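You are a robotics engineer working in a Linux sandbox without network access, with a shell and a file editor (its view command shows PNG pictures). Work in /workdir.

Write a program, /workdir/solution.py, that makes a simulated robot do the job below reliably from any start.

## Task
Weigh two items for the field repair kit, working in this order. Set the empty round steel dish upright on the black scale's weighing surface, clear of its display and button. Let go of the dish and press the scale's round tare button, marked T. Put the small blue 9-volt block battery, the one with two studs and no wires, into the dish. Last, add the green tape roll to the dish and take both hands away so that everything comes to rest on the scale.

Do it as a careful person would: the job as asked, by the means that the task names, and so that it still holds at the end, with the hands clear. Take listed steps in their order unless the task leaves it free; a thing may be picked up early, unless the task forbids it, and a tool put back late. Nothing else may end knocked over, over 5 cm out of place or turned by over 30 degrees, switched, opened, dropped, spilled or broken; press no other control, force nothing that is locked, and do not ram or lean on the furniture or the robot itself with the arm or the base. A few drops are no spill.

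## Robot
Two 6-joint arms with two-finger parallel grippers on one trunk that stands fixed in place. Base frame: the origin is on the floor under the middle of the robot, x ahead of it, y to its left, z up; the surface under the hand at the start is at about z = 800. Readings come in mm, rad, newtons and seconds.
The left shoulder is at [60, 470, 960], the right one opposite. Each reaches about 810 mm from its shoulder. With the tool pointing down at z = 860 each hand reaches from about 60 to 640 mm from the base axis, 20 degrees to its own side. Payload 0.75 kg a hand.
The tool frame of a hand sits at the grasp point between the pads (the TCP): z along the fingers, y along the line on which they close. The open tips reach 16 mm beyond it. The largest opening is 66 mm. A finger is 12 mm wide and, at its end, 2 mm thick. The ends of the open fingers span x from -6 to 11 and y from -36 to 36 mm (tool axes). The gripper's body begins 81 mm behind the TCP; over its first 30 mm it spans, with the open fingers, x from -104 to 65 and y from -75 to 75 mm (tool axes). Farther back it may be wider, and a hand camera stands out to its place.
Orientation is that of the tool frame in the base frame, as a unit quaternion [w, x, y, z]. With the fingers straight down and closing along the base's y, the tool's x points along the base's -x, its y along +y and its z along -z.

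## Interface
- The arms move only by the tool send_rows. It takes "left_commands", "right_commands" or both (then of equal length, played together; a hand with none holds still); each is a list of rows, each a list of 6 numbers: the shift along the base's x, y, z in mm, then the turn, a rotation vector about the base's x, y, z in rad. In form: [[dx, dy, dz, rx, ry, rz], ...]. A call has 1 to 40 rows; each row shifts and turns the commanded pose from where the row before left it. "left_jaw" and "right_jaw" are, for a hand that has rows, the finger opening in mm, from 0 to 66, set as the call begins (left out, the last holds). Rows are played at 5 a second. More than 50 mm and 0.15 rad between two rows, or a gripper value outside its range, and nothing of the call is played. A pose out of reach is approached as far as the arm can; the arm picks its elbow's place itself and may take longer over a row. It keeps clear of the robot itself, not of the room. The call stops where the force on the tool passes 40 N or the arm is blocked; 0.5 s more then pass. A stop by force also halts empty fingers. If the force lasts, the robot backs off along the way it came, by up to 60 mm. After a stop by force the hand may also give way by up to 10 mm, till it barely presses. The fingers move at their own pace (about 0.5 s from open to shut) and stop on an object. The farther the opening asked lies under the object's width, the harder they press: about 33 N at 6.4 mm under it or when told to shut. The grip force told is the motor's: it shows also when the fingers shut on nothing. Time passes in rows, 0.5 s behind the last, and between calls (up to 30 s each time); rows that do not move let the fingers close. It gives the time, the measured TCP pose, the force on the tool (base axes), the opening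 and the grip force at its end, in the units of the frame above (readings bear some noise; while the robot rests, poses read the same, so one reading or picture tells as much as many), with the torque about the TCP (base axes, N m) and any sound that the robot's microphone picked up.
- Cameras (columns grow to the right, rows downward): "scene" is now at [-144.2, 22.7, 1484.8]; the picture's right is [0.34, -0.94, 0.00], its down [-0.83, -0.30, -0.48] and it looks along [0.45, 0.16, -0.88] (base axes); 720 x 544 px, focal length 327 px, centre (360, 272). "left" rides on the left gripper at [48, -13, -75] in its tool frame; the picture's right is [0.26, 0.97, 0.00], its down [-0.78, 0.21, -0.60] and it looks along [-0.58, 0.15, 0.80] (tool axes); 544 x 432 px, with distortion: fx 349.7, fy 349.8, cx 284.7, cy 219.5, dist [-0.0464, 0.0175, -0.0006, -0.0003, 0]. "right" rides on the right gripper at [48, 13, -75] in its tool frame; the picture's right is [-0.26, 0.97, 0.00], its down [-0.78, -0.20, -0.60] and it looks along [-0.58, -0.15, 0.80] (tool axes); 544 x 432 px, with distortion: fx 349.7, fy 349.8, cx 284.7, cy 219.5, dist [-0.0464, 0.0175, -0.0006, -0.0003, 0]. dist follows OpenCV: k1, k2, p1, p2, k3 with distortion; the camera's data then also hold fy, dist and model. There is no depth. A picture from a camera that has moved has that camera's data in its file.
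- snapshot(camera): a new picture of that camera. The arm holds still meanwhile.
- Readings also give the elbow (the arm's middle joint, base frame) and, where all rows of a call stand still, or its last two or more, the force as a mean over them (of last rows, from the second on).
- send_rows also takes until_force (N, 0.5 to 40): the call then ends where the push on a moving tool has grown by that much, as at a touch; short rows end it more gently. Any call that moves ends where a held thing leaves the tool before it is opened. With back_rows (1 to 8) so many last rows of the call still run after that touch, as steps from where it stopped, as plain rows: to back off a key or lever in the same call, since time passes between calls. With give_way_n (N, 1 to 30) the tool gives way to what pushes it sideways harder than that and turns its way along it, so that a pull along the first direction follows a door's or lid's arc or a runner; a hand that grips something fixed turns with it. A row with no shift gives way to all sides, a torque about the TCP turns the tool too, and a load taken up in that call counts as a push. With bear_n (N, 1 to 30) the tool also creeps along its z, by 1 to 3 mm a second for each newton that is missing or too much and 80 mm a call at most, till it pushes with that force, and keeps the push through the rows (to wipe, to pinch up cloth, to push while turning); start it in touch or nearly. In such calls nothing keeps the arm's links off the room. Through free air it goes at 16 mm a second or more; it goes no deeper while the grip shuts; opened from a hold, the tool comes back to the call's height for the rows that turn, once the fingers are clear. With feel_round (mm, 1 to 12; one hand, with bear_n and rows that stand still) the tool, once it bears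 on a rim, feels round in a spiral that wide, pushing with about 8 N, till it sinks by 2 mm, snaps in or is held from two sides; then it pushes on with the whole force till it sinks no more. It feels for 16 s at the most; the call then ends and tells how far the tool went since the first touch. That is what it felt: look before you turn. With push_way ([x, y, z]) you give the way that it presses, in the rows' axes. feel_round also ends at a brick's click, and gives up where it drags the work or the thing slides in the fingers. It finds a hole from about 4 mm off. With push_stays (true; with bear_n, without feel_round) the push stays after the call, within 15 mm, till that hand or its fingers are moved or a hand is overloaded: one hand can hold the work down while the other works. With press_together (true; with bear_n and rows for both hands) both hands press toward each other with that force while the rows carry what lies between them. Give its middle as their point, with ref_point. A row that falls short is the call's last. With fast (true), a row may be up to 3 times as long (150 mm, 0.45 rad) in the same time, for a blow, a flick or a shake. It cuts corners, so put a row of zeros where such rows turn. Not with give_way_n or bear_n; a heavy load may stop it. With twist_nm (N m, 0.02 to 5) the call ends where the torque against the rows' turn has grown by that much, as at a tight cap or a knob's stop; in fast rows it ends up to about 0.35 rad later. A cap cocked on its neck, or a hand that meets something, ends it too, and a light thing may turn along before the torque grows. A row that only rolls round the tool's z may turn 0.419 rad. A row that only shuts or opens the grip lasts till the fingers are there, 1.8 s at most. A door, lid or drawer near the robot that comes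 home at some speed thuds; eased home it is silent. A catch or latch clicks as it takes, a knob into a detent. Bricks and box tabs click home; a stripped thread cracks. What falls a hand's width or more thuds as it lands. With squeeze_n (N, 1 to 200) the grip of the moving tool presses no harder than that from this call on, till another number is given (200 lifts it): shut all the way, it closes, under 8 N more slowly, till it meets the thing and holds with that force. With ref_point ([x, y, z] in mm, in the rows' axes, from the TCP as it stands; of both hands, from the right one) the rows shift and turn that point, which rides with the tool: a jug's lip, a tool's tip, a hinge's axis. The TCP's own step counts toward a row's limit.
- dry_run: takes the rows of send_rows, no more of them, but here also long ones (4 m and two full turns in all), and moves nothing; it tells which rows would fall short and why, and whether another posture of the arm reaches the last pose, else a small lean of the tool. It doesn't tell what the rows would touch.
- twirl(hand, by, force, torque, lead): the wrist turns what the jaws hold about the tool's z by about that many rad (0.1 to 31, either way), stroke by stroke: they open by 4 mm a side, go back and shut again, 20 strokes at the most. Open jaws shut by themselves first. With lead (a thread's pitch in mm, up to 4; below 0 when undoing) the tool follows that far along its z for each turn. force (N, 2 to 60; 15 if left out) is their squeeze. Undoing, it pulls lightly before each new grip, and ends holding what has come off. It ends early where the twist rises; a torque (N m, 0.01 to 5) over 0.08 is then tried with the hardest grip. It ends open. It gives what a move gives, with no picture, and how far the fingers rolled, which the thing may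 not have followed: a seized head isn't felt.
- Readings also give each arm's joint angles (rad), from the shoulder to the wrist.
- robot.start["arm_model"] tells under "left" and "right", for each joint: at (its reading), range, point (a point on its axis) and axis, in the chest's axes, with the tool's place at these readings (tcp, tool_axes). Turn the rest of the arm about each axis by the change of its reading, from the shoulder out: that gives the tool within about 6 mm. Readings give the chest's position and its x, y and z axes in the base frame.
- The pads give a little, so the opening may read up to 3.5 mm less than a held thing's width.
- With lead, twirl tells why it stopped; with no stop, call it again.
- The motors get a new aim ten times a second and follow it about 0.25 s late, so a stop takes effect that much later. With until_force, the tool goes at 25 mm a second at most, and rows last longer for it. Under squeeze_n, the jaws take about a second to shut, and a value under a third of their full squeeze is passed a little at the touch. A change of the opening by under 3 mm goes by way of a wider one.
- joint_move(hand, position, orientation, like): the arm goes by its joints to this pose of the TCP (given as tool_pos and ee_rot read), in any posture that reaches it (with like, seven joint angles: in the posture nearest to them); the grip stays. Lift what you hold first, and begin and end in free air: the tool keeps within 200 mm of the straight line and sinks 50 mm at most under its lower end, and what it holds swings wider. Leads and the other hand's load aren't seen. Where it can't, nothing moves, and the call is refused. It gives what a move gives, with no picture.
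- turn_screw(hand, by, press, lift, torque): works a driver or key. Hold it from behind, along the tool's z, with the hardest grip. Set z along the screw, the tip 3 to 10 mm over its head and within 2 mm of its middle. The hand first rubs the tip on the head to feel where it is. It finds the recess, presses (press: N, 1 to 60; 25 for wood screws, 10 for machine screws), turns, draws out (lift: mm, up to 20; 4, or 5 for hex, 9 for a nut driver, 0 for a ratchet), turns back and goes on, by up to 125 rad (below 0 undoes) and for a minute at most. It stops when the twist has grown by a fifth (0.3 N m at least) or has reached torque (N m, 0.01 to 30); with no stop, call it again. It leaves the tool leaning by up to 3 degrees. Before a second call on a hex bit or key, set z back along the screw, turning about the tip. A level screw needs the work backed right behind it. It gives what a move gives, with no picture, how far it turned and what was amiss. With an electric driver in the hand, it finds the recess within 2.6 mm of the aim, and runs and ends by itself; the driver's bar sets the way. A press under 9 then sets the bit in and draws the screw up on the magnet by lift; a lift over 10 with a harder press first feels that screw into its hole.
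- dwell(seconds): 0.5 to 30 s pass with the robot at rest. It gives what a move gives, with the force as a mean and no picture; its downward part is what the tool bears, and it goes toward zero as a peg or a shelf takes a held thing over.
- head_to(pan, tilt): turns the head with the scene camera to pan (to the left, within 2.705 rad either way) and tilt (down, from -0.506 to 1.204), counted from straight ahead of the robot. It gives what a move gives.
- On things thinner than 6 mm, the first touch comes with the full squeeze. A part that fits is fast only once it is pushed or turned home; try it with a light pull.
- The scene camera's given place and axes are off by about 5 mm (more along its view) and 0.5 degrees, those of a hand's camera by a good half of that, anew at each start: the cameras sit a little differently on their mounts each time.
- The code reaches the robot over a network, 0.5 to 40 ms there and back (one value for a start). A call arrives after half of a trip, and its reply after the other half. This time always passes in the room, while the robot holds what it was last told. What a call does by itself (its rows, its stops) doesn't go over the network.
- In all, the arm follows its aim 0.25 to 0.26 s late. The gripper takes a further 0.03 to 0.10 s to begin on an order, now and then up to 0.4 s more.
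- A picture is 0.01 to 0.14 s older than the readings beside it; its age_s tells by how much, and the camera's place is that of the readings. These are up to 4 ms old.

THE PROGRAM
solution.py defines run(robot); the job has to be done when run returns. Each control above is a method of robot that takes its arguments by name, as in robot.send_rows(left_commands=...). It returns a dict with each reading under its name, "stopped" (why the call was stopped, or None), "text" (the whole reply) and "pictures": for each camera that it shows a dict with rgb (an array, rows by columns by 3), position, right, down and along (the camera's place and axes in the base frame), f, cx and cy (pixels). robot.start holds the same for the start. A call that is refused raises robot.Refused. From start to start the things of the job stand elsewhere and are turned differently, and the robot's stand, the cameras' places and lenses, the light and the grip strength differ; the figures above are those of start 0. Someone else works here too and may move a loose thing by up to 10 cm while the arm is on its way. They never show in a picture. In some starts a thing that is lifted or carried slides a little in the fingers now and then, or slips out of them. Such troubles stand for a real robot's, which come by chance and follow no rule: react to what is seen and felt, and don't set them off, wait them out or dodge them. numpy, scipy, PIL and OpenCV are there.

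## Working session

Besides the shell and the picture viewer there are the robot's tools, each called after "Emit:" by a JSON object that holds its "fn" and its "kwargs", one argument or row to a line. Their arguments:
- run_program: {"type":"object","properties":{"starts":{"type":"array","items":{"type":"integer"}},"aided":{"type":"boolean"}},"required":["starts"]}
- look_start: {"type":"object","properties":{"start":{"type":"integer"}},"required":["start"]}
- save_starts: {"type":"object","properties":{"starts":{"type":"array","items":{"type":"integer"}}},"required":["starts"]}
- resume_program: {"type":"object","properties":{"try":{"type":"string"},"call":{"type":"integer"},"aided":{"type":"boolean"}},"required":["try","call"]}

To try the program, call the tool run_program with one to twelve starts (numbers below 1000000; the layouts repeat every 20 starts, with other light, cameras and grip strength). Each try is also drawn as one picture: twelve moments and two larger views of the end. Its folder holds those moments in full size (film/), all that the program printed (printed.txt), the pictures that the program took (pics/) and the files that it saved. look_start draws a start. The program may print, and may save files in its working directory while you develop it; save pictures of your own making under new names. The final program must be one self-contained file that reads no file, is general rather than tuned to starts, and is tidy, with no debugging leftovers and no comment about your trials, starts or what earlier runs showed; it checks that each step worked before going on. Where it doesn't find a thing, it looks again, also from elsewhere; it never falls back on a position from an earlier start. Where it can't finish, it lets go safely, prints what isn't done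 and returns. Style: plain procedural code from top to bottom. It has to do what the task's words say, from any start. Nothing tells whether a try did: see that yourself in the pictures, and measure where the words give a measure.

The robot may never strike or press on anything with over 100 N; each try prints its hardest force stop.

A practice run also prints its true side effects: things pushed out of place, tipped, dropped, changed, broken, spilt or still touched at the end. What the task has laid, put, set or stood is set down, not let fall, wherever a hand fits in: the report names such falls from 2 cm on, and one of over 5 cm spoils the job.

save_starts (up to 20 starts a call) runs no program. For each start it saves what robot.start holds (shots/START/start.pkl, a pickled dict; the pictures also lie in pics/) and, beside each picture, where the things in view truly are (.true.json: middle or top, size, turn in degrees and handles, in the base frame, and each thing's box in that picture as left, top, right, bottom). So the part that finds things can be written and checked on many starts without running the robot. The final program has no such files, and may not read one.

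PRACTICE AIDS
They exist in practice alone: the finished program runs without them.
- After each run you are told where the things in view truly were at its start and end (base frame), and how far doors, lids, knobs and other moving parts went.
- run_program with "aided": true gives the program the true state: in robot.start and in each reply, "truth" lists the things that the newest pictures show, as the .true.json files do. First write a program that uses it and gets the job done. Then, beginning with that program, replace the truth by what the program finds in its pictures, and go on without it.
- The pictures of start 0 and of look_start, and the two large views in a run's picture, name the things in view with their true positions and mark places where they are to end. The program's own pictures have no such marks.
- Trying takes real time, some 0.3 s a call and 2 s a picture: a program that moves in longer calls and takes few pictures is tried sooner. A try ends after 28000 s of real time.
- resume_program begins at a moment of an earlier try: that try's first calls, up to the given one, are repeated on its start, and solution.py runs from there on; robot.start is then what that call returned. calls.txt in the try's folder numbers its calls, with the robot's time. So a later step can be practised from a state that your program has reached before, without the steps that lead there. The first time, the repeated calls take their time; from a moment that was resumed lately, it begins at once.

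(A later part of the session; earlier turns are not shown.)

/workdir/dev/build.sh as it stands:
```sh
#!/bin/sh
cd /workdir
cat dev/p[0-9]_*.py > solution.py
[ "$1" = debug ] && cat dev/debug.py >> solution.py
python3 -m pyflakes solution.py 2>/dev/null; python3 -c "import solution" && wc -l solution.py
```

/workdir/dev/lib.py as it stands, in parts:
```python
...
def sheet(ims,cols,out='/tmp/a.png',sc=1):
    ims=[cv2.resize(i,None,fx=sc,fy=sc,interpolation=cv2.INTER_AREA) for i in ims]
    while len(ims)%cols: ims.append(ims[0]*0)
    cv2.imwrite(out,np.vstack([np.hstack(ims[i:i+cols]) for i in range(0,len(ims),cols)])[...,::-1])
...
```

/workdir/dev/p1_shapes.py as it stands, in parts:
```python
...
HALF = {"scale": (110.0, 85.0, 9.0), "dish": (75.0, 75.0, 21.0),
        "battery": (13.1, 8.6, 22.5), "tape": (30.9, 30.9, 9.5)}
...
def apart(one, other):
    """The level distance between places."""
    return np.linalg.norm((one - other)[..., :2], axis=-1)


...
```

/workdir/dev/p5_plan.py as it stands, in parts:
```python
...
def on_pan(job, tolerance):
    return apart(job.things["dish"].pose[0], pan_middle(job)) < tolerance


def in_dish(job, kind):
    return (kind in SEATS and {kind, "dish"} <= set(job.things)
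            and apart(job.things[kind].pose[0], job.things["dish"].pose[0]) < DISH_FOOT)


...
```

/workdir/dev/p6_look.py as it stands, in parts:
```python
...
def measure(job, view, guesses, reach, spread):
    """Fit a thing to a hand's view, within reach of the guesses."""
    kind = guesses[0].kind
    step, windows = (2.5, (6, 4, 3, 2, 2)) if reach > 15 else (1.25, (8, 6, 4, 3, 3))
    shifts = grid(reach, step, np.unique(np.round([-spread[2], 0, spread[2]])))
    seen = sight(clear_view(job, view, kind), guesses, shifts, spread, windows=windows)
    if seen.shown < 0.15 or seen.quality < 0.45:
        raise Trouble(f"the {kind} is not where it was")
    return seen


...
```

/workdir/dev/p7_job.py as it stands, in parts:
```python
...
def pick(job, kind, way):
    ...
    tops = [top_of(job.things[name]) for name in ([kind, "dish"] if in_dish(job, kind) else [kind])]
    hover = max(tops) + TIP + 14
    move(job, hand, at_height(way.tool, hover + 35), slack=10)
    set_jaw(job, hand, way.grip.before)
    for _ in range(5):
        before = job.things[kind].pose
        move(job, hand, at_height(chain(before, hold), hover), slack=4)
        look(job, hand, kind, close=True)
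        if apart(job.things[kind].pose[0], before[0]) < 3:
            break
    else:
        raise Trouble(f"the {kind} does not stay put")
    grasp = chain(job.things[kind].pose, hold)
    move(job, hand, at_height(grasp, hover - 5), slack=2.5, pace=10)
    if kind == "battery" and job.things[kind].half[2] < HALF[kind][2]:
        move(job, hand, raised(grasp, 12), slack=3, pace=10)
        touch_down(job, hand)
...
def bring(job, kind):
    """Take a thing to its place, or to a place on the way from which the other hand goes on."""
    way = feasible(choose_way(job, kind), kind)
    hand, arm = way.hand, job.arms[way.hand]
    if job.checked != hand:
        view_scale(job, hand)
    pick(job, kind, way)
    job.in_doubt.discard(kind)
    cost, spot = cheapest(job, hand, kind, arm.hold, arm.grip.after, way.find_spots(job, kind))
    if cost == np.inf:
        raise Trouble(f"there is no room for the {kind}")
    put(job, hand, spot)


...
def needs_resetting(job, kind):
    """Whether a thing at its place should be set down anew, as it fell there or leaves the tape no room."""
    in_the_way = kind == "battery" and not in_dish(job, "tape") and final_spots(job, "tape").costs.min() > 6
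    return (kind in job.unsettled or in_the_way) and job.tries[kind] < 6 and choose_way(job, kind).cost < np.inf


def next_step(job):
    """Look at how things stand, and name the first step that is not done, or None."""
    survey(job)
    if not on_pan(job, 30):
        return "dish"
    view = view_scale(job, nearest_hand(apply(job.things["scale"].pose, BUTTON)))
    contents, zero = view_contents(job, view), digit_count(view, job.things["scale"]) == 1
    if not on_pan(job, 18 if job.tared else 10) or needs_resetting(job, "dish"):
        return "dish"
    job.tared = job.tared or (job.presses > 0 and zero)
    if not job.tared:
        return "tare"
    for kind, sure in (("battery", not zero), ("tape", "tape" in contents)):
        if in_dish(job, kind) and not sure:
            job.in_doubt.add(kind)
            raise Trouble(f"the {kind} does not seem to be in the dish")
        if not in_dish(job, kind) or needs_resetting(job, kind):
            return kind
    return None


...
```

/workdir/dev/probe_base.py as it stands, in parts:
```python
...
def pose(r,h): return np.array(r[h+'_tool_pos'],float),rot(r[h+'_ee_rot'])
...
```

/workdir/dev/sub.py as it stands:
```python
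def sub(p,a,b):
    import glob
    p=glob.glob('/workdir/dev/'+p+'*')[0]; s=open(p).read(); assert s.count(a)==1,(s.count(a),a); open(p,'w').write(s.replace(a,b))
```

View /workdir/runs/019_start78/film.png

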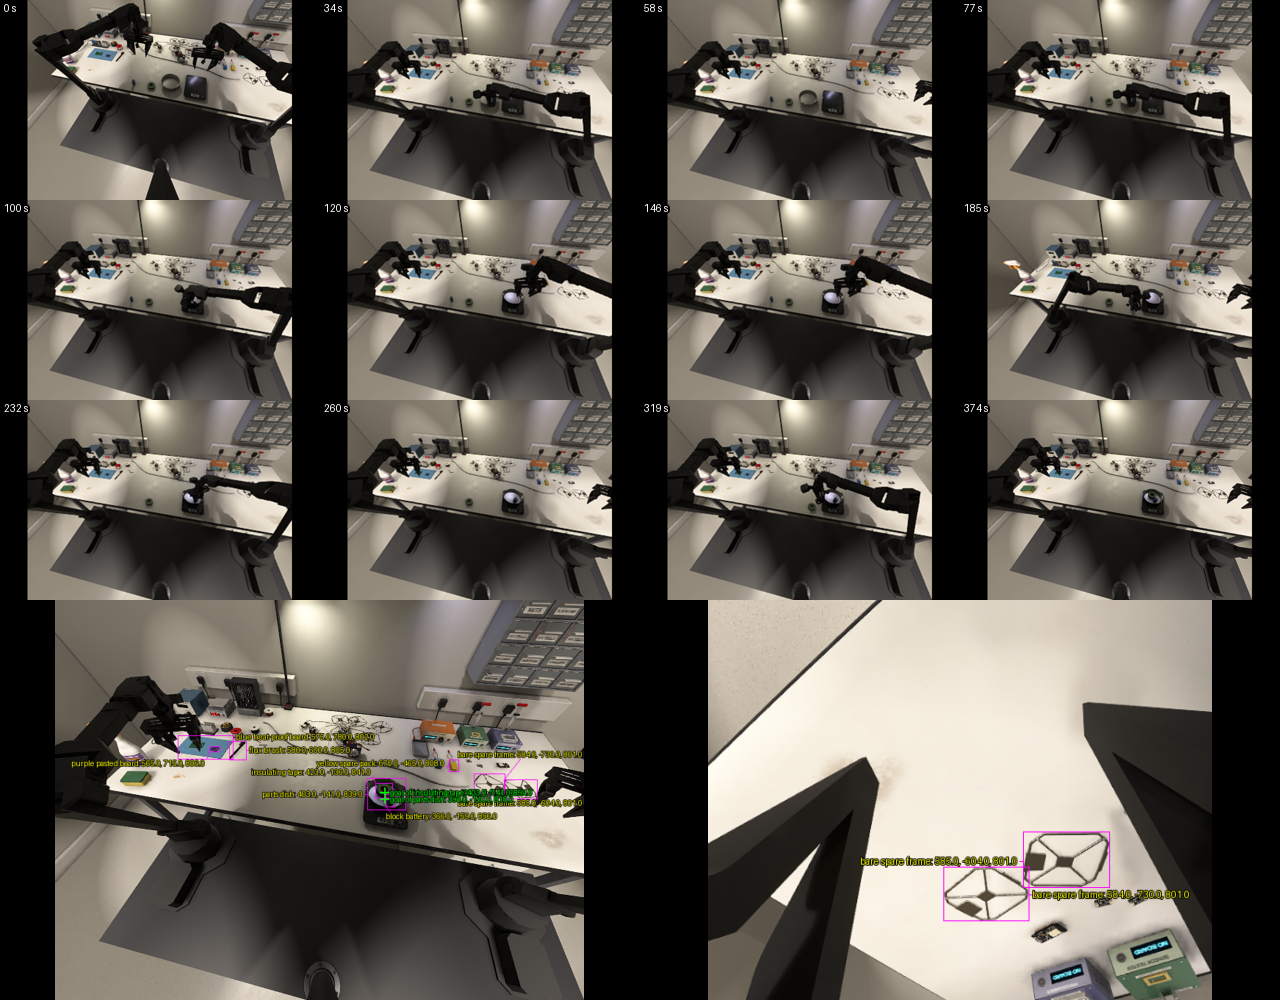

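```bash
cd /workdir; for s in 78 45 28 66; do echo == $s; grep "^SEE.* dish\|^STEP\|^PRINT\|^WAY" runs/019_start$s/debug.txt | cut -c1-130 | head -32; done
```

```text
== 78
STEP dish t 7.8
WAY dish right final_spots c0.3 lean18 [ 397. -154.  838.]
SEE 2 #10 right dish p[370.6  47.  824.2] d[ 3.1 -4.1  3.2] r[ 0.6 -0.5  0. ] half[75. 75. 21.] s0.89 q0.97 v0.99
SEE 3 #15 right dish p[373.   40.7 821. ] d[ 3.7 -4.7  0. ] r[ 0. -0.  0.] half[75. 75. 21.] s0.65 q0.71 v0.40
SEE 4 #21 right dish p[371.2  47.2 821. ] d[-1.8  6.5  0. ] r[-0. -0. -0.] half[75. 75. 21.] s0.66 q0.81 v0.46
SEE 5 #27 right dish p[373.5  41.2 821. ] d[ 2.3 -6.   0. ] r[ 0. -0. -0.] half[75. 75. 21.] s0.67 q0.79 v0.41
SEE 6 #32 right dish p[371.1  47.2 821. ] d[-2.4  5.9  0. ] r[-0. -0. -0.] half[75. 75. 21.] s0.69 q0.82 v0.48
SEE 7 #37 right dish p[373.9  42.4 821. ] d[ 2.8 -4.7  0. ] r[-0. -0.  0.] half[75. 75. 21.] s0.66 q0.71 v0.40
PRINT Trying again, as the dish does not stay put.
STEP dish t 60.4
WAY dish right final_spots c0.3 lean18 [ 397. -154.  838.]
SEE 9 #47 right dish p[370.7  46.3 824.2] d[ 3.4 -4.9  3.2] r[ 0.5 -0.5  0. ] half[75. 75. 21.] s0.91 q1.00 v0.95
SEE 10 #52 right dish p[370.5  46.  821. ] d[1.3 1.  0. ] r[-0. -0.  0.] half[75. 75. 21.] s0.66 q0.90 v0.42
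SEE 12 #81 right dish p[ 401.7 -145.7  841.5] d[-2.1 -0.3  3. ] r[-0.3  0.3 -0. ] half[75. 75. 21.] s0.94 q1.00 v1.00
STEP tare t 119.9
SEE 15 #96 right dish p[ 401.5 -145.7  842.6] d[-2.4 -0.3  4.1] r[-0.1 -0.3  0. ] half[75. 75. 21.] s0.93 q1.00 v1.00
STEP battery t 145.9
WAY battery left relay_spots c0.8 lean0 [279.   5. 822.]
SEE 20 #131 right dish p[ 401.6 -145.8  841.8] d[-2.4 -0.3  3.3] r[-0.1  0.   0. ] half[75. 75. 21.] s0.94 q0.99 v1.00
STEP battery t 203.3
WAY battery right final_spots c1.3 lean0 [ 369. -165.  854.]
SEE 23 #150 right dish p[ 409.  -146.2  838.5] d[ 7.4 -0.4 -0. ] r[ 0. -0.  0.] half[75. 75. 21.] s0.69 q0.67 v0.54
SEE 25 #163 right dish p[ 401.8 -145.4  841.7] d[-1.5 -0.1  3.2] r[-0.3 -0.  -0. ] half[75. 75. 21.] s0.91 q1.00 v0.92
STEP tape t 253.0
WAY tape left relay_spots c0.5 lean0 [299.   5. 809.]
SEE 31 #197 right dish p[ 401.7 -145.4  841.6] d[-1.7  0.1  3.1] r[-0.3  0.1 -0. ] half[75. 75. 21.] s0.92 q0.99 v0.93
STEP tape t 310.9
WAY tape right final_spots c0.7 lean0 [ 425. -145.  841.]
SEE 35 #216 right dish p[ 405.  -147.1  838.5] d[ 3.3 -1.7  0. ] r[-0. -0.  0.] half[75. 75. 21.] s0.38 q0.87 v0.16
SEE 37 #230 right dish p[ 402.2 -145.3  841.3] d[-1.   0.3  2.8] r[-0.4 -0.2  0. ] half[75. 75. 21.] s0.94 q0.99 v1.00
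STEP None t 364.9
PRINT END calls 231 cpu 105
== 45
STEP dish t 8.3
WAY dish right final_spots c0.2 lean18 [ 396. -143.  838.]
SEE 2 #10 right dish p[347.8  49.2 823.9] d[-1.6 -1.9  2.9] r[1.  0.2 0. ] half[75. 75. 21.] s0.88 q0.99 v1.00
SEE 3 #15 right dish p[340.4  58.8 821. ] d[-8.  12.6 -0. ] r[-0.  0.  0.] half[75. 75. 21.] s0.02 q0.05 v0.61
PRINT Trying again, as the dish is not where it was.
STEP dish t 47.0
WAY dish right final_spots c1.6 lean19 [ 396. -143.  838.]
SEE 5 #25 right dish p[381.6 144.6 820.5] d[ 2.3  4.7 -0.5] r[1.8 0.9 0. ] half[75. 75. 21.] s0.71 q0.80 v0.94
SEE 6 #29 right dish p[383.2 138.2 821. ] d[-0.9 -1.5  0. ] r[ 0.  0. -0.] half[75. 75. 21.] s0.40 q0.47 v0.43
SEE 8 #58 right dish p[ 387.3 -139.5  841.8] d[-2.1 -0.5  3.3] r[-0.4  0.2 -0. ] half[75. 75. 21.] s0.88 q0.99 v1.00
STEP tare t 108.8
SEE 11 #72 right dish p[ 387.  -139.3  842.5] d[-2.2 -0.4  4. ] r[-0.5 -0.2  0. ] half[75. 75. 21.] s0.87 q0.99 v1.00
STEP battery t 136.4
WAY battery left relay_spots c1.1 lean0 [277.  -3. 823.]
SEE 16 #110 right dish p[ 387.  -139.6  841.9] d[-2.2 -0.8  3.4] r[-0.2  0.1 -0. ] half[75. 75. 21.] s0.89 q0.99 v1.00
STEP battery t 202.4
WAY battery right final_spots c0.7 lean0 [ 368. -173.  854.]
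SEE 19 #129 right dish p[ 391.4 -141.4  838.5] d[ 4.4 -1.8  0. ] r[ 0. -0. -0.] half[75. 75. 21.] s0.67 q0.78 v0.55
SEE 21 #143 right dish p[ 386.6 -139.4  842.4] d[-3.1  6.8  3.9] r[-0.1 -0.3 -0. ] half[75. 75. 21.] s0.88 q0.99 v1.00
STEP tape t 252.9
WAY tape left relay_spots c0.5 lean0 [297.  17. 810.]
SEE 27 #180 right dish p[ 386.9 -139.5  841.9] d[-3.   4.8  3.4] r[-0.  -0.1  0. ] half[75. 75. 21.] s0.88 q0.98 v1.00
STEP tape t 316.5
WAY tape right final_spots c0.8 lean6 [ 398. -120.  841.]
SEE 31 #202 right dish p[ 391.6 -140.5  838.5] d[ 4.7 -1.   0. ] r[ 0.  0. -0.] half[75. 75. 21.] s0.37 q0.92 v0.19
SEE 33 #215 right dish p[ 387.1 -139.1  841.9] d[-1.3 -4.6  3.4] r[-0.3  0.1 -0. ] half[75. 75. 21.] s0.91 q0.98 v1.00
STEP None t 370.8
PRINT END calls 216 cpu 114
== 28
STEP dish t 7.7
WAY dish left final_spots c1.0 lean18 [400. -95. 839.]
SEE 2 #11 left dish p[400.4 116.3 822.8] d[-3.5 -1.4  1.8] r[-0.3 -0.9 -0. ] half[75. 75. 21.] s0.91 q0.96 v1.00
SEE 3 #17 left dish p[396.8 118.  821. ] d[-1.1  0.9  0. ] r[-0. -0. -0.] half[75. 75. 21.] s0.61 q0.85 v0.39
SEE 5 #44 right dish p[392.9 -99.7 843.9] d[-4.  -3.1  5.4] r[ 0.5 -0.   0. ] half[75. 75. 21.] s0.80 q0.95 v1.00
STEP tare t 81.0
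SEE 8 #58 right dish p[397.  -97.1 836.5] d[ 0.4 -0.6 -2. ] r[ 1.9 -1.4 -0. ] half[75. 75. 21.] s0.78 q0.78 v1.00
STEP battery t 108.0
WAY battery left relay_spots c0.7 lean0 [302.  45. 822.]
SEE 13 #95 right dish p[392.9 -99.8 843.3] d[-3.8 -3.3  4.8] r[0.6 0.6 0. ] half[75. 75. 21.] s0.81 q0.92 v1.00
STEP battery t 170.2
WAY battery right final_spots c1.8 lean12 [412. -67. 854.]
SEE 16 #122 right dish p[400.7 -94.2 838.5] d[7.7 5.5 0. ] r[-0. -0.  0.] half[75. 75. 21.] s0.46 q0.71 v0.24
SEE 18 #137 right dish p[392.6 -99.4 844.1] d[-4.3 -3.2  5.6] r[ 0.3  0.5 -0. ] half[75. 75. 21.] s0.81 q0.91 v1.00
STEP tape t 228.5
WAY tape left relay_spots c0.5 lean0 [302.  65. 809.]
PRINT Trying again, as the tape is not where it was.
SEE 24 #157 right dish p[392.9 -98.8 844.1] d[-3.9 -2.6  5.6] r[0.  0.3 0. ] half[75. 75. 21.] s0.79 q0.93 v1.00
STEP tape t 268.0
WAY tape left relay_spots c0.5 lean0 [322.  65. 809.]
SEE 30 #190 right dish p[392.6 -99.3 843.9] d[-4.1 -3.1  5.4] r[ 0.4  0.3 -0. ] half[75. 75. 21.] s0.84 q0.91 v1.00
STEP tape t 324.2
WAY tape right final_spots c1.7 lean12 [ 404. -119.  841.]
SEE 34 #212 right dish p[ 398.  -104.3  838.5] d[ 5.3 -5.   0. ] r[-0.  0.  0.] half[75. 75. 21.] s0.39 q0.72 v0.21
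SEE 36 #226 right dish p[392.7 -99.2 843.9] d[-3.7 -2.9  5.4] r[ 0.5  0.4 -0. ] half[75. 75. 21.] s0.85 q0.93 v0.97
STEP None t 382.5
PRINT END calls 227 cpu 120
== 66
STEP dish t 7.4
WAY dish left final_spots c0.8 lean18 [449. -53. 838.]
SEE 2 #10 left dish p[426.7 183.4 821.5] d[-4.   3.2  0.5] r[ 0.  -0.3  0. ] half[75. 75. 21.] s0.91 q0.98 v0.95
SEE 3 #16 left dish p[424.6 187.6 821. ] d[-1.2  4.2 -0. ] r[0. 0. 0.] half[75. 75. 21.] s0.62 q0.70 v0.39
SEE 4 #21 left dish p[424.9 188.2 821. ] d[ 0.3  0.5 -0. ] r[0. 0. 0.] half[75. 75. 21.] s0.64 q0.63 v0.42
SEE 6 #47 right dish p[442.5 -57.9 842.8] d[-1.9 -1.4  4.3] r[0.7 0.2 0. ] half[75. 75. 21.] s0.82 q0.95 v1.00
STEP tare t 86.4
SEE 9 #62 right dish p[442.5 -57.4 842.9] d[-1.9 -0.7  4.4] r[ 0.4  0.1 -0. ] half[75. 75. 21.] s0.82 q0.95 v1.00
STEP battery t 114.4
WAY battery left final_spots c4.7 lean18 [424. -24. 853.]
SEE 13 #87 left dish p[447.3 -57.8 838.5] d[ 4.8 -0.4  0. ] r[-0.  0. -0.] half[75. 75. 21.] s0.61 q0.87 v0.33
SEE 15 #106 right dish p[446.  -55.2 836.3] d[ 2.1  0.9 -2.2] r[ 1.2 -1.5  0. ] half[75. 75. 21.] s0.81 q0.86 v1.00
STEP tape t 182.1
WAY tape left relay_spots c0.5 lean0 [352. 107. 810.]
SEE 21 #146 right dish p[441.4 -57.4 844.1] d[-2.5 -1.2  5.6] r[ 0.   0.3 -0. ] half[75. 75. 21.] s0.81 q0.93 v1.00
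STEP tape t 248.1
WAY tape right final_spots c6.6 lean24 [461. -69. 841.]
SEE 25 #170 right dish p[445.2 -51.1 838.5] d[ 3.8  6.3 -0. ] r[-0. -0.  0.] half[75. 75. 21.] s0.50 q0.97 v0.21
SEE 27 #184 right dish p[445.5 -55.4 836. ] d[ 2.1 -0.2 -2.5] r[ 2.6 -0.8  0. ] half[75. 75. 21.] s0.84 q0.81 v1.00
STEP None t 306.8
PRINT END calls 185 cpu 84
```

```bash
cd /workdir; python3 - <<'E'
exec(open('/workdir/dev/lib.py').read())
fs=['019_start78/see003','019_start78/see004','019_start45/see006','019_start66/see004','019_start28/see003','019_start78/see010']
sheet([cv2.imread(glob.glob('/workdir/runs/'+f+'*')[0])[...,::-1] for f in fs],3)
E
```

```text
(no output)
```

View /tmp/a.png

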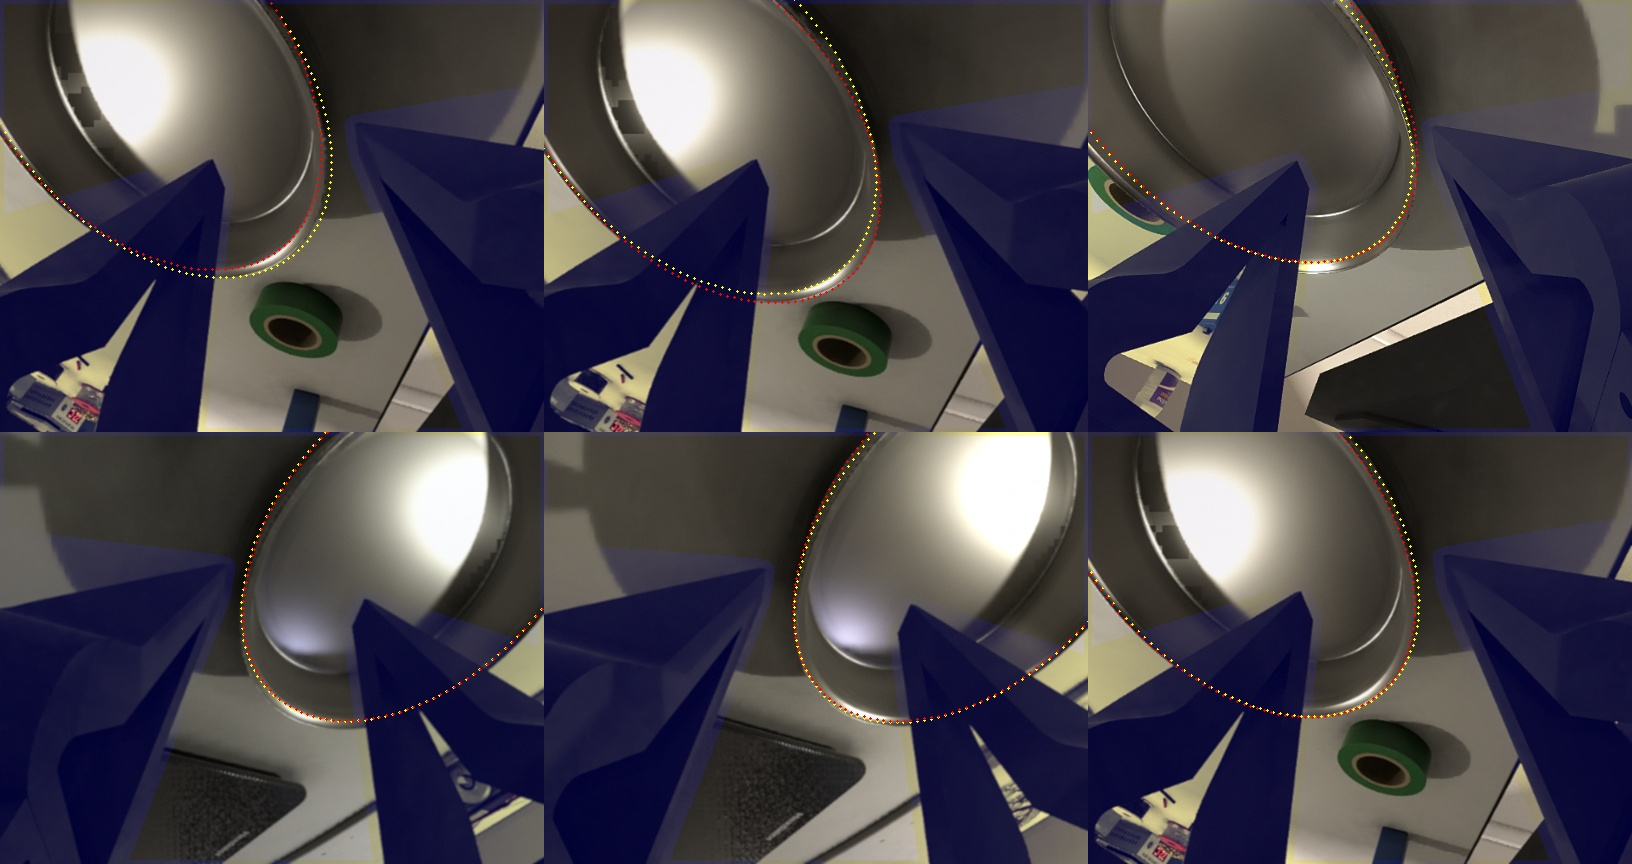

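```bash
cd /workdir; python3 - <<'E'
exec(open('dev/sub.py').read())
sub('p7_','''        if apart(job.things[kind].pose[0], before[0]) < 3:''','''        if apart(job.things[kind].pose[0], before[0]) < max(3, 0.1 * HALF[kind][0]):''')
sub('p6_','seen.quality < 0.45:','seen.quality < 0.36:')
sub('p7_','''    if not on_pan(job, 18 if job.tared else 10) or needs_resetting(job, "dish"):''','''    if not on_pan(job, 18 if job.presses else 4 + job.tries["dish"]) or needs_resetting(job, "dish"):''')
sub('p7_','''    job.in_doubt.discard(kind)
''','''    job.in_doubt.discard(kind)
    if kind == "dish" and not in_dish(job, "battery"):
        job.presses, job.tared = 0, False
''')
E
dev/build.sh debug
```

```text
1248 solution.py
```

Emit:
{"fn": "run_program", "kwargs": {
  "starts": [78,66,28,65,43,56],
  "aided": true
}}

```text
start 78: the program ran to its end; ended at 445 s after 275 calls; force stops 0; side effects: none; picture: runs/020_start78/film.png
truly, at the start (base frame, mm): parts dish middle [369.0, 54.0, 821.0], turned -83.0 degrees; parts scale pan top [398.0, -150.0, 818.0], turned -90.0 degrees; parts scale tare button middle [294.0, -205.0, 819.0], slid to -0.0 (shut 0.0, open 2.0); block battery middle [301.0, 345.0, 824.0], turned -171.0 degrees; insulating tape middle [312.0, 200.0, 809.0], turned 177.0 degrees; parts scale middle [380.0, -150.0, 809.0], turned -90.0 degrees; red battery plug middle [658.0, -59.0, 846.0], turned 162.0 degrees; black pack lead middle [674.0, -3.0, 851.0]; red pack lead middle [675.0, -3.0, 852.0]; purple battery pack middle [669.0, 4.0, 843.0], turned -88.0 degrees; axle carrier middle [676.0, 7.0, 823.0], turned -89.0 degrees; LED strip offcut middle [644.0, 38.0, 804.0]; sleeved voltage regulator middle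 [695.0, 5.0, 840.0], turned -90.0 degrees
truly, at the end (base frame, mm): parts dish middle [401.0, -142.0, 839.0], turned -141.0 degrees; parts scale pan top [398.0, -150.0, 818.0], turned -90.0 degrees; parts scale tare button middle [294.0, -205.0, 819.0], slid to -0.0 (shut 0.0, open 2.0); block battery middle [365.0, -153.0, 856.0], turned 20.0 degrees; insulating tape middle [422.0, -136.0, 841.0], turned 135.0 degrees; bare spare frame middle [585.0, -604.0, 801.0], turned -70.0 degrees; flux brush middle [580.0, 600.0, 805.0], turned -10.0 degrees; purple pasted board middle [565.0, 715.0, 806.0], turned -98.0 degrees; bare spare frame middle [584.0, -730.0, 801.0], turned -20.0 degrees; blue heat-proof board middle [575.0, 780.0, 802.0], turned -90.0 degrees; yellow spare pack middle [670.0, -465.0, 808.0], turned 0.0 degrees
truly, parts that move: parts scale tare button slides from 0 (shut) to 2 (open) mm: -0 at the start, -0 to 2 on the way, -0 at the end
Trying again, as the tape is not where it was.
END calls 275 cpu 113

start 66: the program ran to its end; ended at 353 s after 208 calls; force stops 0; side effects: none; picture: runs/020_start66/film.png
truly, at the start (base frame, mm): parts dish middle [428.0, 184.0, 821.0], turned 93.0 degrees; parts scale pan top [448.0, -50.0, 818.0], turned -90.0 degrees; parts scale tare button middle [344.0, -105.0, 819.0], slid to -0.0 (shut 0.0, open 2.0); block battery middle [314.0, 186.0, 824.0], turned -1.0 degrees; insulating tape middle [488.0, 409.0, 809.0], turned -59.0 degrees; parts scale middle [430.0, -50.0, 809.0], turned -90.0 degrees; red battery plug middle [708.0, 41.0, 846.0], turned 162.0 degrees; black pack lead middle [724.0, 97.0, 851.0]; red pack lead middle [725.0, 97.0, 852.0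]; purple battery pack middle [719.0, 104.0, 843.0], turned -88.0 degrees; black sleeved pack cable middle [704.0, 137.0, 834.0]
truly, at the end (base frame, mm): parts dish middle [449.0, -53.0, 839.0], turned 15.0 degrees; parts scale pan top [448.0, -50.0, 818.0], turned -90.0 degrees; parts scale tare button middle [344.0, -105.0, 819.0], slid to -0.0 (shut 0.0, open 2.0); block battery middle [430.0, -23.0, 856.0], turned -61.0 degrees; insulating tape middle [451.0, -79.0, 841.0], turned -111.0 degrees; bare spare frame middle [635.0, -504.0, 801.0], turned -70.0 degrees; bare spare frame middle [634.0, -630.0, 801.0], turned -20.0 degrees; flux brush middle [630.0, 700.0, 805.0], turned -10.0 degrees
truly, parts that move: parts scale tare button slides from 0 (shut) to 2 (open) mm: -0 at the start, -0 to 2 on the way, -0 at the end
END calls 208 cpu 92

start 28: the program ran to its end; ended at 385 s after 233 calls; force stops 0; side effects: none; picture: runs/020_start28/film.png
truly, at the start (base frame, mm): parts dish middle [400.0, 110.0, 821.0], turned 150.0 degrees; parts scale pan top [398.0, -100.0, 818.0], turned -90.0 degrees; parts scale tare button middle [294.0, -155.0, 819.0], slid to -0.0 (shut 0.0, open 2.0); block battery middle [420.0, 340.0, 824.0], turned -157.0 degrees; insulating tape middle [335.0, 290.0, 809.0], turned 44.0 degrees; parts scale middle [380.0, -100.0, 809.0], turned -90.0 degrees; red battery plug middle [658.0, -9.0, 846.0], turned 162.0 degrees
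truly, at the end (base frame, mm): parts dish middle [398.0, -103.0, 839.0], turned 80.0 degrees; parts scale pan top [398.0, -100.0, 818.0], turned -90.0 degrees; parts scale tare button middle [294.0, -155.0, 819.0], slid to -0.0 (shut 0.0, open 2.0); block battery middle [417.0, -68.0, 856.0], turned 151.0 degrees; insulating tape middle [407.0, -121.0, 841.0], turned -29.0 degrees; bare spare frame middle [585.0, -554.0, 801.0], turned -70.0 degrees; flux brush middle [580.0, 650.0, 805.0], turned -10.0 degrees; bare spare frame middle [584.0, -680.0, 801.0], turned -20.0 degrees; purple pasted board middle [565.0, 765.0, 806.0], turned -98.0 degrees
truly, parts that move: parts scale tare button slides from 0 (shut) to 2 (open) mm: -0 at the start, -0 to 2 on the way, -0 at the end
END calls 233 cpu 107

start 65: the program ran to its end; ended at 373 s after 243 calls; force stops 0; side effects: none; picture: runs/020_start65/film.png
truly, at the start (base frame, mm): parts dish middle [351.0, 44.0, 821.0], turned -15.0 degrees; parts scale pan top [398.0, -150.0, 818.0], turned -90.0 degrees; parts scale tare button middle [294.0, -205.0, 819.0], slid to -0.0 (shut 0.0, open 2.0); block battery middle [354.0, 343.0, 824.0], turned 56.0 degrees; insulating tape middle [435.0, 253.0, 809.0], turned -72.0 degrees; parts scale middle [380.0, -150.0, 809.0], turned -90.0 degrees; clear balance plug middle [666.0, 76.0, 848.0], turned -151.0 degrees; black sleeved pack cable middle [654.0, 38.0, 834.0]; red balance lead middle [671.0, 50.0, 845.0]; LED strip offcut middle [644.0, 38.0, 804.0]; purple battery pack middle [669.0, 5.0, 843.0], turned -88.0 degrees; black pack lead middle [674.0, -2.0, 851.0]; red pack lead middle [675.0, -2.0, 852.0]; axle carrier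 middle [676.0, 7.0, 823.0], turned -89.0 degrees; sleeved voltage regulator middle [695.0, 5.0, 840.0], turned -90.0 degrees; red encoder power wire middle [738.0, 253.0, 814.0]
truly, at the end (base frame, mm): parts dish middle [397.0, -148.0, 839.0], turned -68.0 degrees; parts scale pan top [398.0, -150.0, 818.0], turned -90.0 degrees; block battery middle [361.0, -163.0, 856.0], turned 31.0 degrees; insulating tape middle [414.0, -131.0, 841.0], turned -146.0 degrees; flux brush middle [579.0, 600.0, 805.0], turned -10.0 degrees; bare spare frame middle [585.0, -604.0, 801.0], turned -70.0 degrees; purple pasted board middle [565.0, 715.0, 806.0], turned -98.0 degrees; bare spare frame middle [584.0, -730.0, 801.0], turned -20.0 degrees; blue heat-proof board middle [575.0, 780.0, 802.0], turned -90.0 degrees
truly, parts that move: parts scale tare button slides from 0 (shut) to 2 (open) mm: -0 at the start, -0 to 2 on the way, -0 at the end
END calls 243 cpu 94

start 43: the program ran to its end; ended at 341 s after 207 calls; force stops 0; side effects: none; picture: runs/020_start43/film.png
truly, at the start (base frame, mm): parts dish middle [405.0, 147.0, 821.0], turned 74.0 degrees; parts scale pan top [398.0, -50.0, 818.0], turned -90.0 degrees; parts scale tare button middle [294.0, -105.0, 819.0], slid to -0.0 (shut 0.0, open 2.0); block battery middle [325.0, 417.0, 824.0], turned 27.0 degrees; insulating tape middle [409.0, 370.0, 809.0], turned 105.0 degrees; parts scale middle [380.0, -50.0, 809.0], turned -90.0 degrees; red battery plug middle [658.0, 41.0, 846.0], turned 162.0 degrees; black sleeved pack cable middle [654.0, 137.0, 834.0]; purple battery pack middle [669.0, 104.0, 843.0], turned -88.0 degrees; black pack lead middle [674.0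, 97.0, 851.0]; red pack lead middle [675.0, 97.0, 852.0]; LED strip offcut middle [644.0, 138.0, 804.0]; axle carrier middle [676.0, 107.0, 823.0], turned -89.0 degrees; red balance lead middle [671.0, 150.0, 845.0]; clear balance plug middle [666.0, 176.0, 848.0], turned -151.0 degrees
truly, at the end (base frame, mm): parts dish middle [398.0, -51.0, 839.0], turned 100.0 degrees; parts scale pan top [398.0, -50.0, 818.0], turned -90.0 degrees; parts scale tare button middle [294.0, -105.0, 819.0], slid to -0.0 (shut 0.0, open 2.0); block battery middle [379.0, -20.0, 856.0], turned -60.0 degrees; insulating tape middle [408.0, -75.0, 841.0], turned 39.0 degrees; bare spare frame middle [585.0, -504.0, 801.0], turned -70.0 degrees; bare spare frame middle [584.0, -630.0, 801.0], turned -20.0 degrees; flux brush middle [580.0, 700.0, 805.0], turned -10.0 degrees
truly, parts that move: parts scale tare button slides from 0 (shut) to 2 (open) mm: -0 at the start, -0 to 2 on the way, -0 at the end
END calls 207 cpu 88

start 56: the program ran to its end; ended at 354 s after 226 calls; force stops 0; side effects: none; picture: runs/020_start56/film.png
truly, at the start (base frame, mm): parts dish middle [374.0, 171.0, 821.0], turned 60.0 degrees; parts scale pan top [448.0, -50.0, 818.0], turned -90.0 degrees; parts scale tare button middle [344.0, -105.0, 819.0], slid to -0.0 (shut 0.0, open 2.0); block battery middle [313.0, 392.0, 824.0], turned 42.0 degrees; insulating tape middle [537.0, 262.0, 809.0], turned 14.0 degrees; parts scale middle [430.0, -50.0, 809.0], turned -90.0 degrees
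truly, at the end (base frame, mm): parts dish middle [449.0, -52.0, 839.0], turned -11.0 degrees; parts scale pan top [448.0, -50.0, 818.0], turned -90.0 degrees; parts scale tare button middle [344.0, -105.0, 819.0], slid to -0.0 (shut 0.0, open 2.0); block battery middle [430.0, -18.0, 856.0], turned -58.0 degrees; insulating tape middle [460.0, -69.0, 841.0], turned 26.0 degrees; bare spare frame middle [635.0, -504.0, 801.0], turned -70.0 degrees; bare spare frame middle [634.0, -630.0, 801.0], turned -20.0 degrees; flux brush middle [630.0, 700.0, 805.0], turned -10.0 degrees
truly, parts that move: parts scale tare button slides from 0 (shut) to 2 (open) mm: -0 at the start, -0 to 2 on the way, -0 at the end
END calls 226 cpu 88
```

```bash
cd /workdir; python3 dev/brief.py 020; for s in 78; do echo == $s; awk '/^STEP tare/{exit} {print}' runs/020_start$s/debug.txt | grep -v "^LOOK\|^SURV\|^CHECK\|^NEXT\|^BRING\|^CHOOSE\|^VIEW" | cut -c1-210 | sed -n '40,125p'; done
```

```text
020_start28 diL 3 diR 3 T 1 baL> 1 baR 2 taL> 2 taR 2 | sc0.99@1 di0.56@3 ba0.85@35 ta0.87@36 F30
020_start43 diL 3 diR 3 T 1 baL 2 taL> 2 taR 2 | sc1.00@1 di0.59@30 ba0.73@21 ta0.75@34 F33
020_start56 diL 3 diR 3 T 1 baL ~0/8 2 taL> 2 taR 2 | sc1.00@1 di0.72@4 ba0.64@21 ta0.80@35 F33
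020_start65 diR 3 diR 3 T 1 baL> ~-6/-1 1 baR 2 taL> 2 taR 2 | sc0.98@1 di0.66@3 ba0.45@15 ta0.81@38 F30
020_start66 diL 3 diR 3 T 1 baL 2 taL> 2 taR 2 | sc1.00@1 di0.61@7 ba0.69@15 ta0.80@32 F31
020_start78 diR 3 diR 3 T 1 baL> 1 baR diR 2 taL> [the tape is not where it was.] 2 taL> 2 taR 2 | sc0.87@21 di0.70@20 ba0.67@15 ta0.00@29 F26
== 78
  #35 t48.9 r n3 d[ -0.1  -1.  -22.5] got[ 3.3  1.7 -5.8] p[337.0, -103.5, 877.7] F[1.4, 1.8, 2.4] w4.0 g24.0   
  #36 t50.1 r n3 d[ -3.4  -2.7 -16.7] got[ -2.4  -4.2 -15.6] p[334.6, -107.7, 862.1] F[1.7, 1.8, 3.2] w4.0 g24.5   
LET_GO right
  #37 t52.2 r n8 d[0. 0. 0.] got[ -0.6   0.9 -10.4] p[334.0, -106.8, 851.7] F[-0.5, 1.1, 6.4] w4.0 g23.9 {'bear_n': 3, 'push_way': [0, 0, -1]}  
  #38 t54.3 r n8 d[0. 0. 0.] got[ 0.   0.  -0.5] p[334.0, -106.8, 851.2] F[0.1, 0.5, 5.2] w4.0 g24.0 {'bear_n': 3, 'push_way': [0, 0, -1]}  
  #39 t56.7 r n4 d[0. 0. 0.] got[0. 0. 0.] p[334.0, -106.8, 851.2] F[1.4, 0.5, 0.5] w39.7 g0.1 {'right_jaw': 40.0}  
  #40 t57.6 r n2 d[ 0.   0.  60.3] got[-1.4 -2.1 38.5] p[332.6, -108.9, 889.7] F[1.1, 0.2, -7.7] w39.7 g0.1   
  #41 t58.3 r n1 d[ 1.4  2.1 21.8] got[ 0.9  1.6 21.8] p[333.5, -107.3, 911.5] F[1.2, 0.7, -7.8] w39.7 g0.1   
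  #42 t61.5 r n13 d[ -37.1 -442.9  115. ] got[ -33.4 -438.   131. ] p[300.1, -545.3, 1042.5] F[-3.2, 2.0, -7.3] w39.7 g0.1   
  #43 t63.0 r n4 d[0. 0. 0.] got[ 0.1 -0.8  0.3] p[300.2, -546.1, 1042.8] F[-1.2, 1.8, -4.2] w65.6 g0.0 {'right_jaw': 66.0}  
   scene sc[ 380 -154  808]s0.64 di[ 399 -148  838]e[ 1 -5 -1]s0.76 ba[303 348 822]e[ 2  3 -2]s0.60 ta[309 198 809]e[-3 -2  0]s0.78
  #46 t72.7 r n12 d[-47.9 400.4   7. ] got[-49.  396.7   8.9] p[251.2, -149.5, 1051.9] F[-5.5, -11.3, -7.8] w65.6 g0.0   
SEE 4 #47 right scale p[ 376.1 -155.7  804.5] d[-3.5 -1.6 -4. ] r[-0.1  0.8  0.2] half[110.  85.   9.] s0.80 q1.00 v0.71 true [380.0, -150.0, 809.0] tilt 0 err[-3.9 -5.7 -4.5]
   arm shift [ 3.4 -8.4  5.7] twist [-2.   0.9 -1.1] mount [ 45.8  11.4 -71. ] 1.00
SEE 5 #47 right dish p[ 396.4 -147.3  842.1] d[-2.6  1.   3.6] r[-0.4 -0.1  0. ] half[75. 75. 21.] s0.94 q0.98 v1.00 true [398.0, -143.0, 839.0] tilt 0 err[-1.6 -4.3  3.1]
GLYPHS 3
STEP dish t 72.7
WAY dish right final_spots c0.1 lean18 [ 398. -154.  838.]
PICK dish .
  #48 t76.1 r n7 d[ 45.2  -8.7 -53.8] got[ 45.6  -6.3 -51.1] p[296.8, -155.8, 1000.8] F[2.0, 1.2, 6.0] w65.6 g0.0   
SEE 6 #49 right dish p[ 397.  -151.1  840.8] d[ 0.6 -3.8  2.3] r[-1.   0.1 -0. ] half[75. 75. 21.] s0.94 q1.00 v1.00 true [398.0, -143.0, 839.0] tilt 0 err[-1.  -8.1  1.8]
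   arm shift [ 2.6 -7.5  3.1] twist [-1.6  0.  -1.1] mount [ 45.8  11.4 -71. ] 1.00
  #50 t77.6 r n3 d[ 36.3  54.1 -77.8] got[ 32.1  51.  -80.5] p[328.9, -104.8, 920.3] F[-6.8, -12.3, 1.1] w65.6 g0.1   
  #51 t79.1 r n4 d[0. 0. 0.] got[ 0.5  1.  -1.2] p[329.4, -103.8, 919.1] F[-5.2, -8.6, 0.6] w39.9 g0.1 {'right_jaw': 40.0}  
  #52 t79.8 r n1 d[  3.7   2.1 -31.1] got[  4.5   4.8 -27.1] p[333.9, -99.0, 892.0] F[0.3, 1.3, 6.1] w39.9 g0.1   
  #53 t80.7 r n1 d[-0.8 -2.7 -4. ] got[ 0.1 -1.9 -4.2] p[334.0, -100.9, 887.8] F[-0.7, 2.9, 6.5] w39.9 g0.0   
SEE 7 #54 right dish p[ 396.8 -149.8  838.5] d[ 0.4 -2.6  0. ] r[-0. -0. -0.] half[75. 75. 21.] s0.72 q0.95 v0.41 true [398.0, -143.0, 839.0] tilt 0 err[-1.2 -6.8 -0.5]
   arm shift [ 2.2 -4.9  3.1] twist [-1.6  0.  -1.1] mount [ 45.8  11.4 -71. ] 1.00
  #55 t81.7 r n1 d[-0.5 -3.3 -4.8] got[-0.6 -3.7 -4.1] p[333.4, -104.6, 883.7] F[0.8, 2.1, 5.8] w39.9 g0.1   
  #56 t82.9 r n3 d[  0.1   0.4 -25.6] got[  0.8   1.  -25.3] p[334.2, -103.6, 858.4] F[1.1, 2.9, 5.9] w39.9 g0.1   
  #57 t83.6 r n1 d[-0.7 -0.6 -6.3] got[-0.7 -1.3 -6. ] p[333.5, -104.9, 852.4] F[1.6, 2.8, 6.1] w39.9 g0.2   
  #58 t85.1 r n4 d[0. 0. 0.] got[ 0.5 -0.1 -0.5] p[334.0, -105.0, 851.9] F[0.1, 3.9, 8.8] w3.6 g23.8 {'right_jaw': 0.0}  
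  #59 t86.3 r n3 d[ 0.  0. 22.] got[-2.9 -4.8  1.6] p[331.1, -109.8, 853.5] F[0.2, -0.2, -8.6] w3.6 g23.8   
  #60 t87.4 r n3 d[ 2.9  4.8 20.4] got[ 1.9  3.9 14.7] p[333.0, -105.9, 868.2] F[1.2, -0.4, -12.6] w3.6 g23.9   
PUT right .
CARRY right .
  #61 t88.2 r n1 d[ 0.   0.  11.5] got[ 0.3  0.4 10.6] p[333.3, -105.5, 878.8] F[0.6, 0.4, -12.7] w3.6 g23.7   
HOLD dish #62 slide 0 true -3 tilt 2
  #63 t89.2 r n1 d[ 1.3 -5.9  0.9] got[ 0.6 -2.4  4.2] p[333.9, -107.9, 883.0] F[9.0, 17.8, -5.7] w3.6 g23.8   
HOLD dish #64 slide 0 true -3 tilt 3
  #65 t90.0 r n1 d[ 0.7 -3.5  0. ] got[ 0.7 -3.3  0.3] p[334.6, -111.2, 883.3] F[8.8, 17.5, -6.6] w3.6 g24.8   
  #66 t91.1 r n3 d[  0.   -0.2 -21.6] got[ 1.3  1.1 -5.4] p[335.9, -110.1, 877.9] F[1.7, 5.2, 2.2] w3.6 g24.2   
  #67 t92.2 r n3 d[ -1.3  -1.3 -16.2] got[ -0.1  -2.3 -13. ] p[335.8, -112.4, 864.9] F[-2.6, -5.9, 0.6] w3.6 g24.3   
  #68 t93.0 r n1 d[-1.2  1.  -3.2] got[-0.7  0.  -2.2] p[335.1, -112.4, 862.7] F[-3.5, -4.4, 1.6] w3.6 g23.7   
LET_GO right
  #69 t95.1 r n8 d[0. 0. 0.] got[ 0.1  2.  -8.2] p[335.2, -110.4, 854.5] F[0.0, 1.4, 5.4] w3.6 g24.3 {'bear_n': 3, 'push_way': [0, 0, -1]}  
  #70 t97.2 r n8 d[0. 0. 0.] got[ 0.   0.1 -0.7] p[335.2, -110.3, 853.8] F[-0.1, 1.1, 5.2] w3.6 g23.9 {'bear_n': 3, 'push_way': [0, 0, -1]}  
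  #71 t99.6 r n4 d[0. 0. 0.] got[ 0.   0.  -0.1] p[335.2, -110.3, 853.7] F[0.5, 1.4, 1.7] w40.1 g0.1 {'right_jaw': 40.0}  
  #72 t100.5 r n2 d[ 0.   0.  58.2] got[-1.9 -4.1 37.1] p[333.3, -114.4, 890.8] F[-0.1, 0.2, -8.6] w40.1 g0.1   
  #73 t101.3 r n1 d[ 1.9  4.1 21.1] got[ 2.9  5.5 20.6] p[336.2, -108.9, 911.4] F[1.2, 0.8, -8.7] w40.1 g0.1   
  #74 t104.5 r n13 d[ -38.4 -446.2  115.5] got[ -37.7 -438.1  132.1] p[298.5, -547.0, 1043.5] F[-3.3, 1.0, -7.3] w40.1 g0.1   
  #75 t106.0 r n4 d[0. 0. 0.] got[ 0.1 -0.9  1.1] p[298.6, -547.9, 1044.6] F[-1.3, 0.6, -4.1] w65.9 g0.0 {'right_jaw': 66.0}  
   scene sc[ 380 -154  808]s0.67 di[ 400 -151  839]e[ 1 -5  0]s0.69 ba[303 347 822]e[ 2  2 -2]s0.61 ta[309 198 809]e[-3 -2  0]s0.78
  #78 t115.7 r n12 d[-45.  397.1   5.6] got[-40.6 391.6   7.3] p[258.1, -156.3, 1052.1] F[-7.1, -11.3, -7.5] w65.9 g0.0   
SEE 8 #79 right scale p[ 378.9 -146.6  805.9] d[-0.8  7.6 -2.6] r[ 1.1  0.1 -0.1] half[110.  85.   9.] s0.81 q1.00 v0.68 true [380.0, -150.0, 809.0] tilt 0 err[-1.1  3.4 -3.1]
   arm shift [ 2.5 -7.8  5.8] twist [-2.3  0.9 -1. ] mount [ 45.8  11.4 -71. ] 1.00
SEE 9 #79 right dish p[ 397.8 -150.9  842.8] d[-2.5  0.3  4.3] r[-0.5 -0.1  0. ] half[75. 75. 21.] s0.93 q0.97 v1.00 true [399.0, -146.0, 839.0] tilt 0 err[-1.2 -4.9  3.8]
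GLYPHS 3
```

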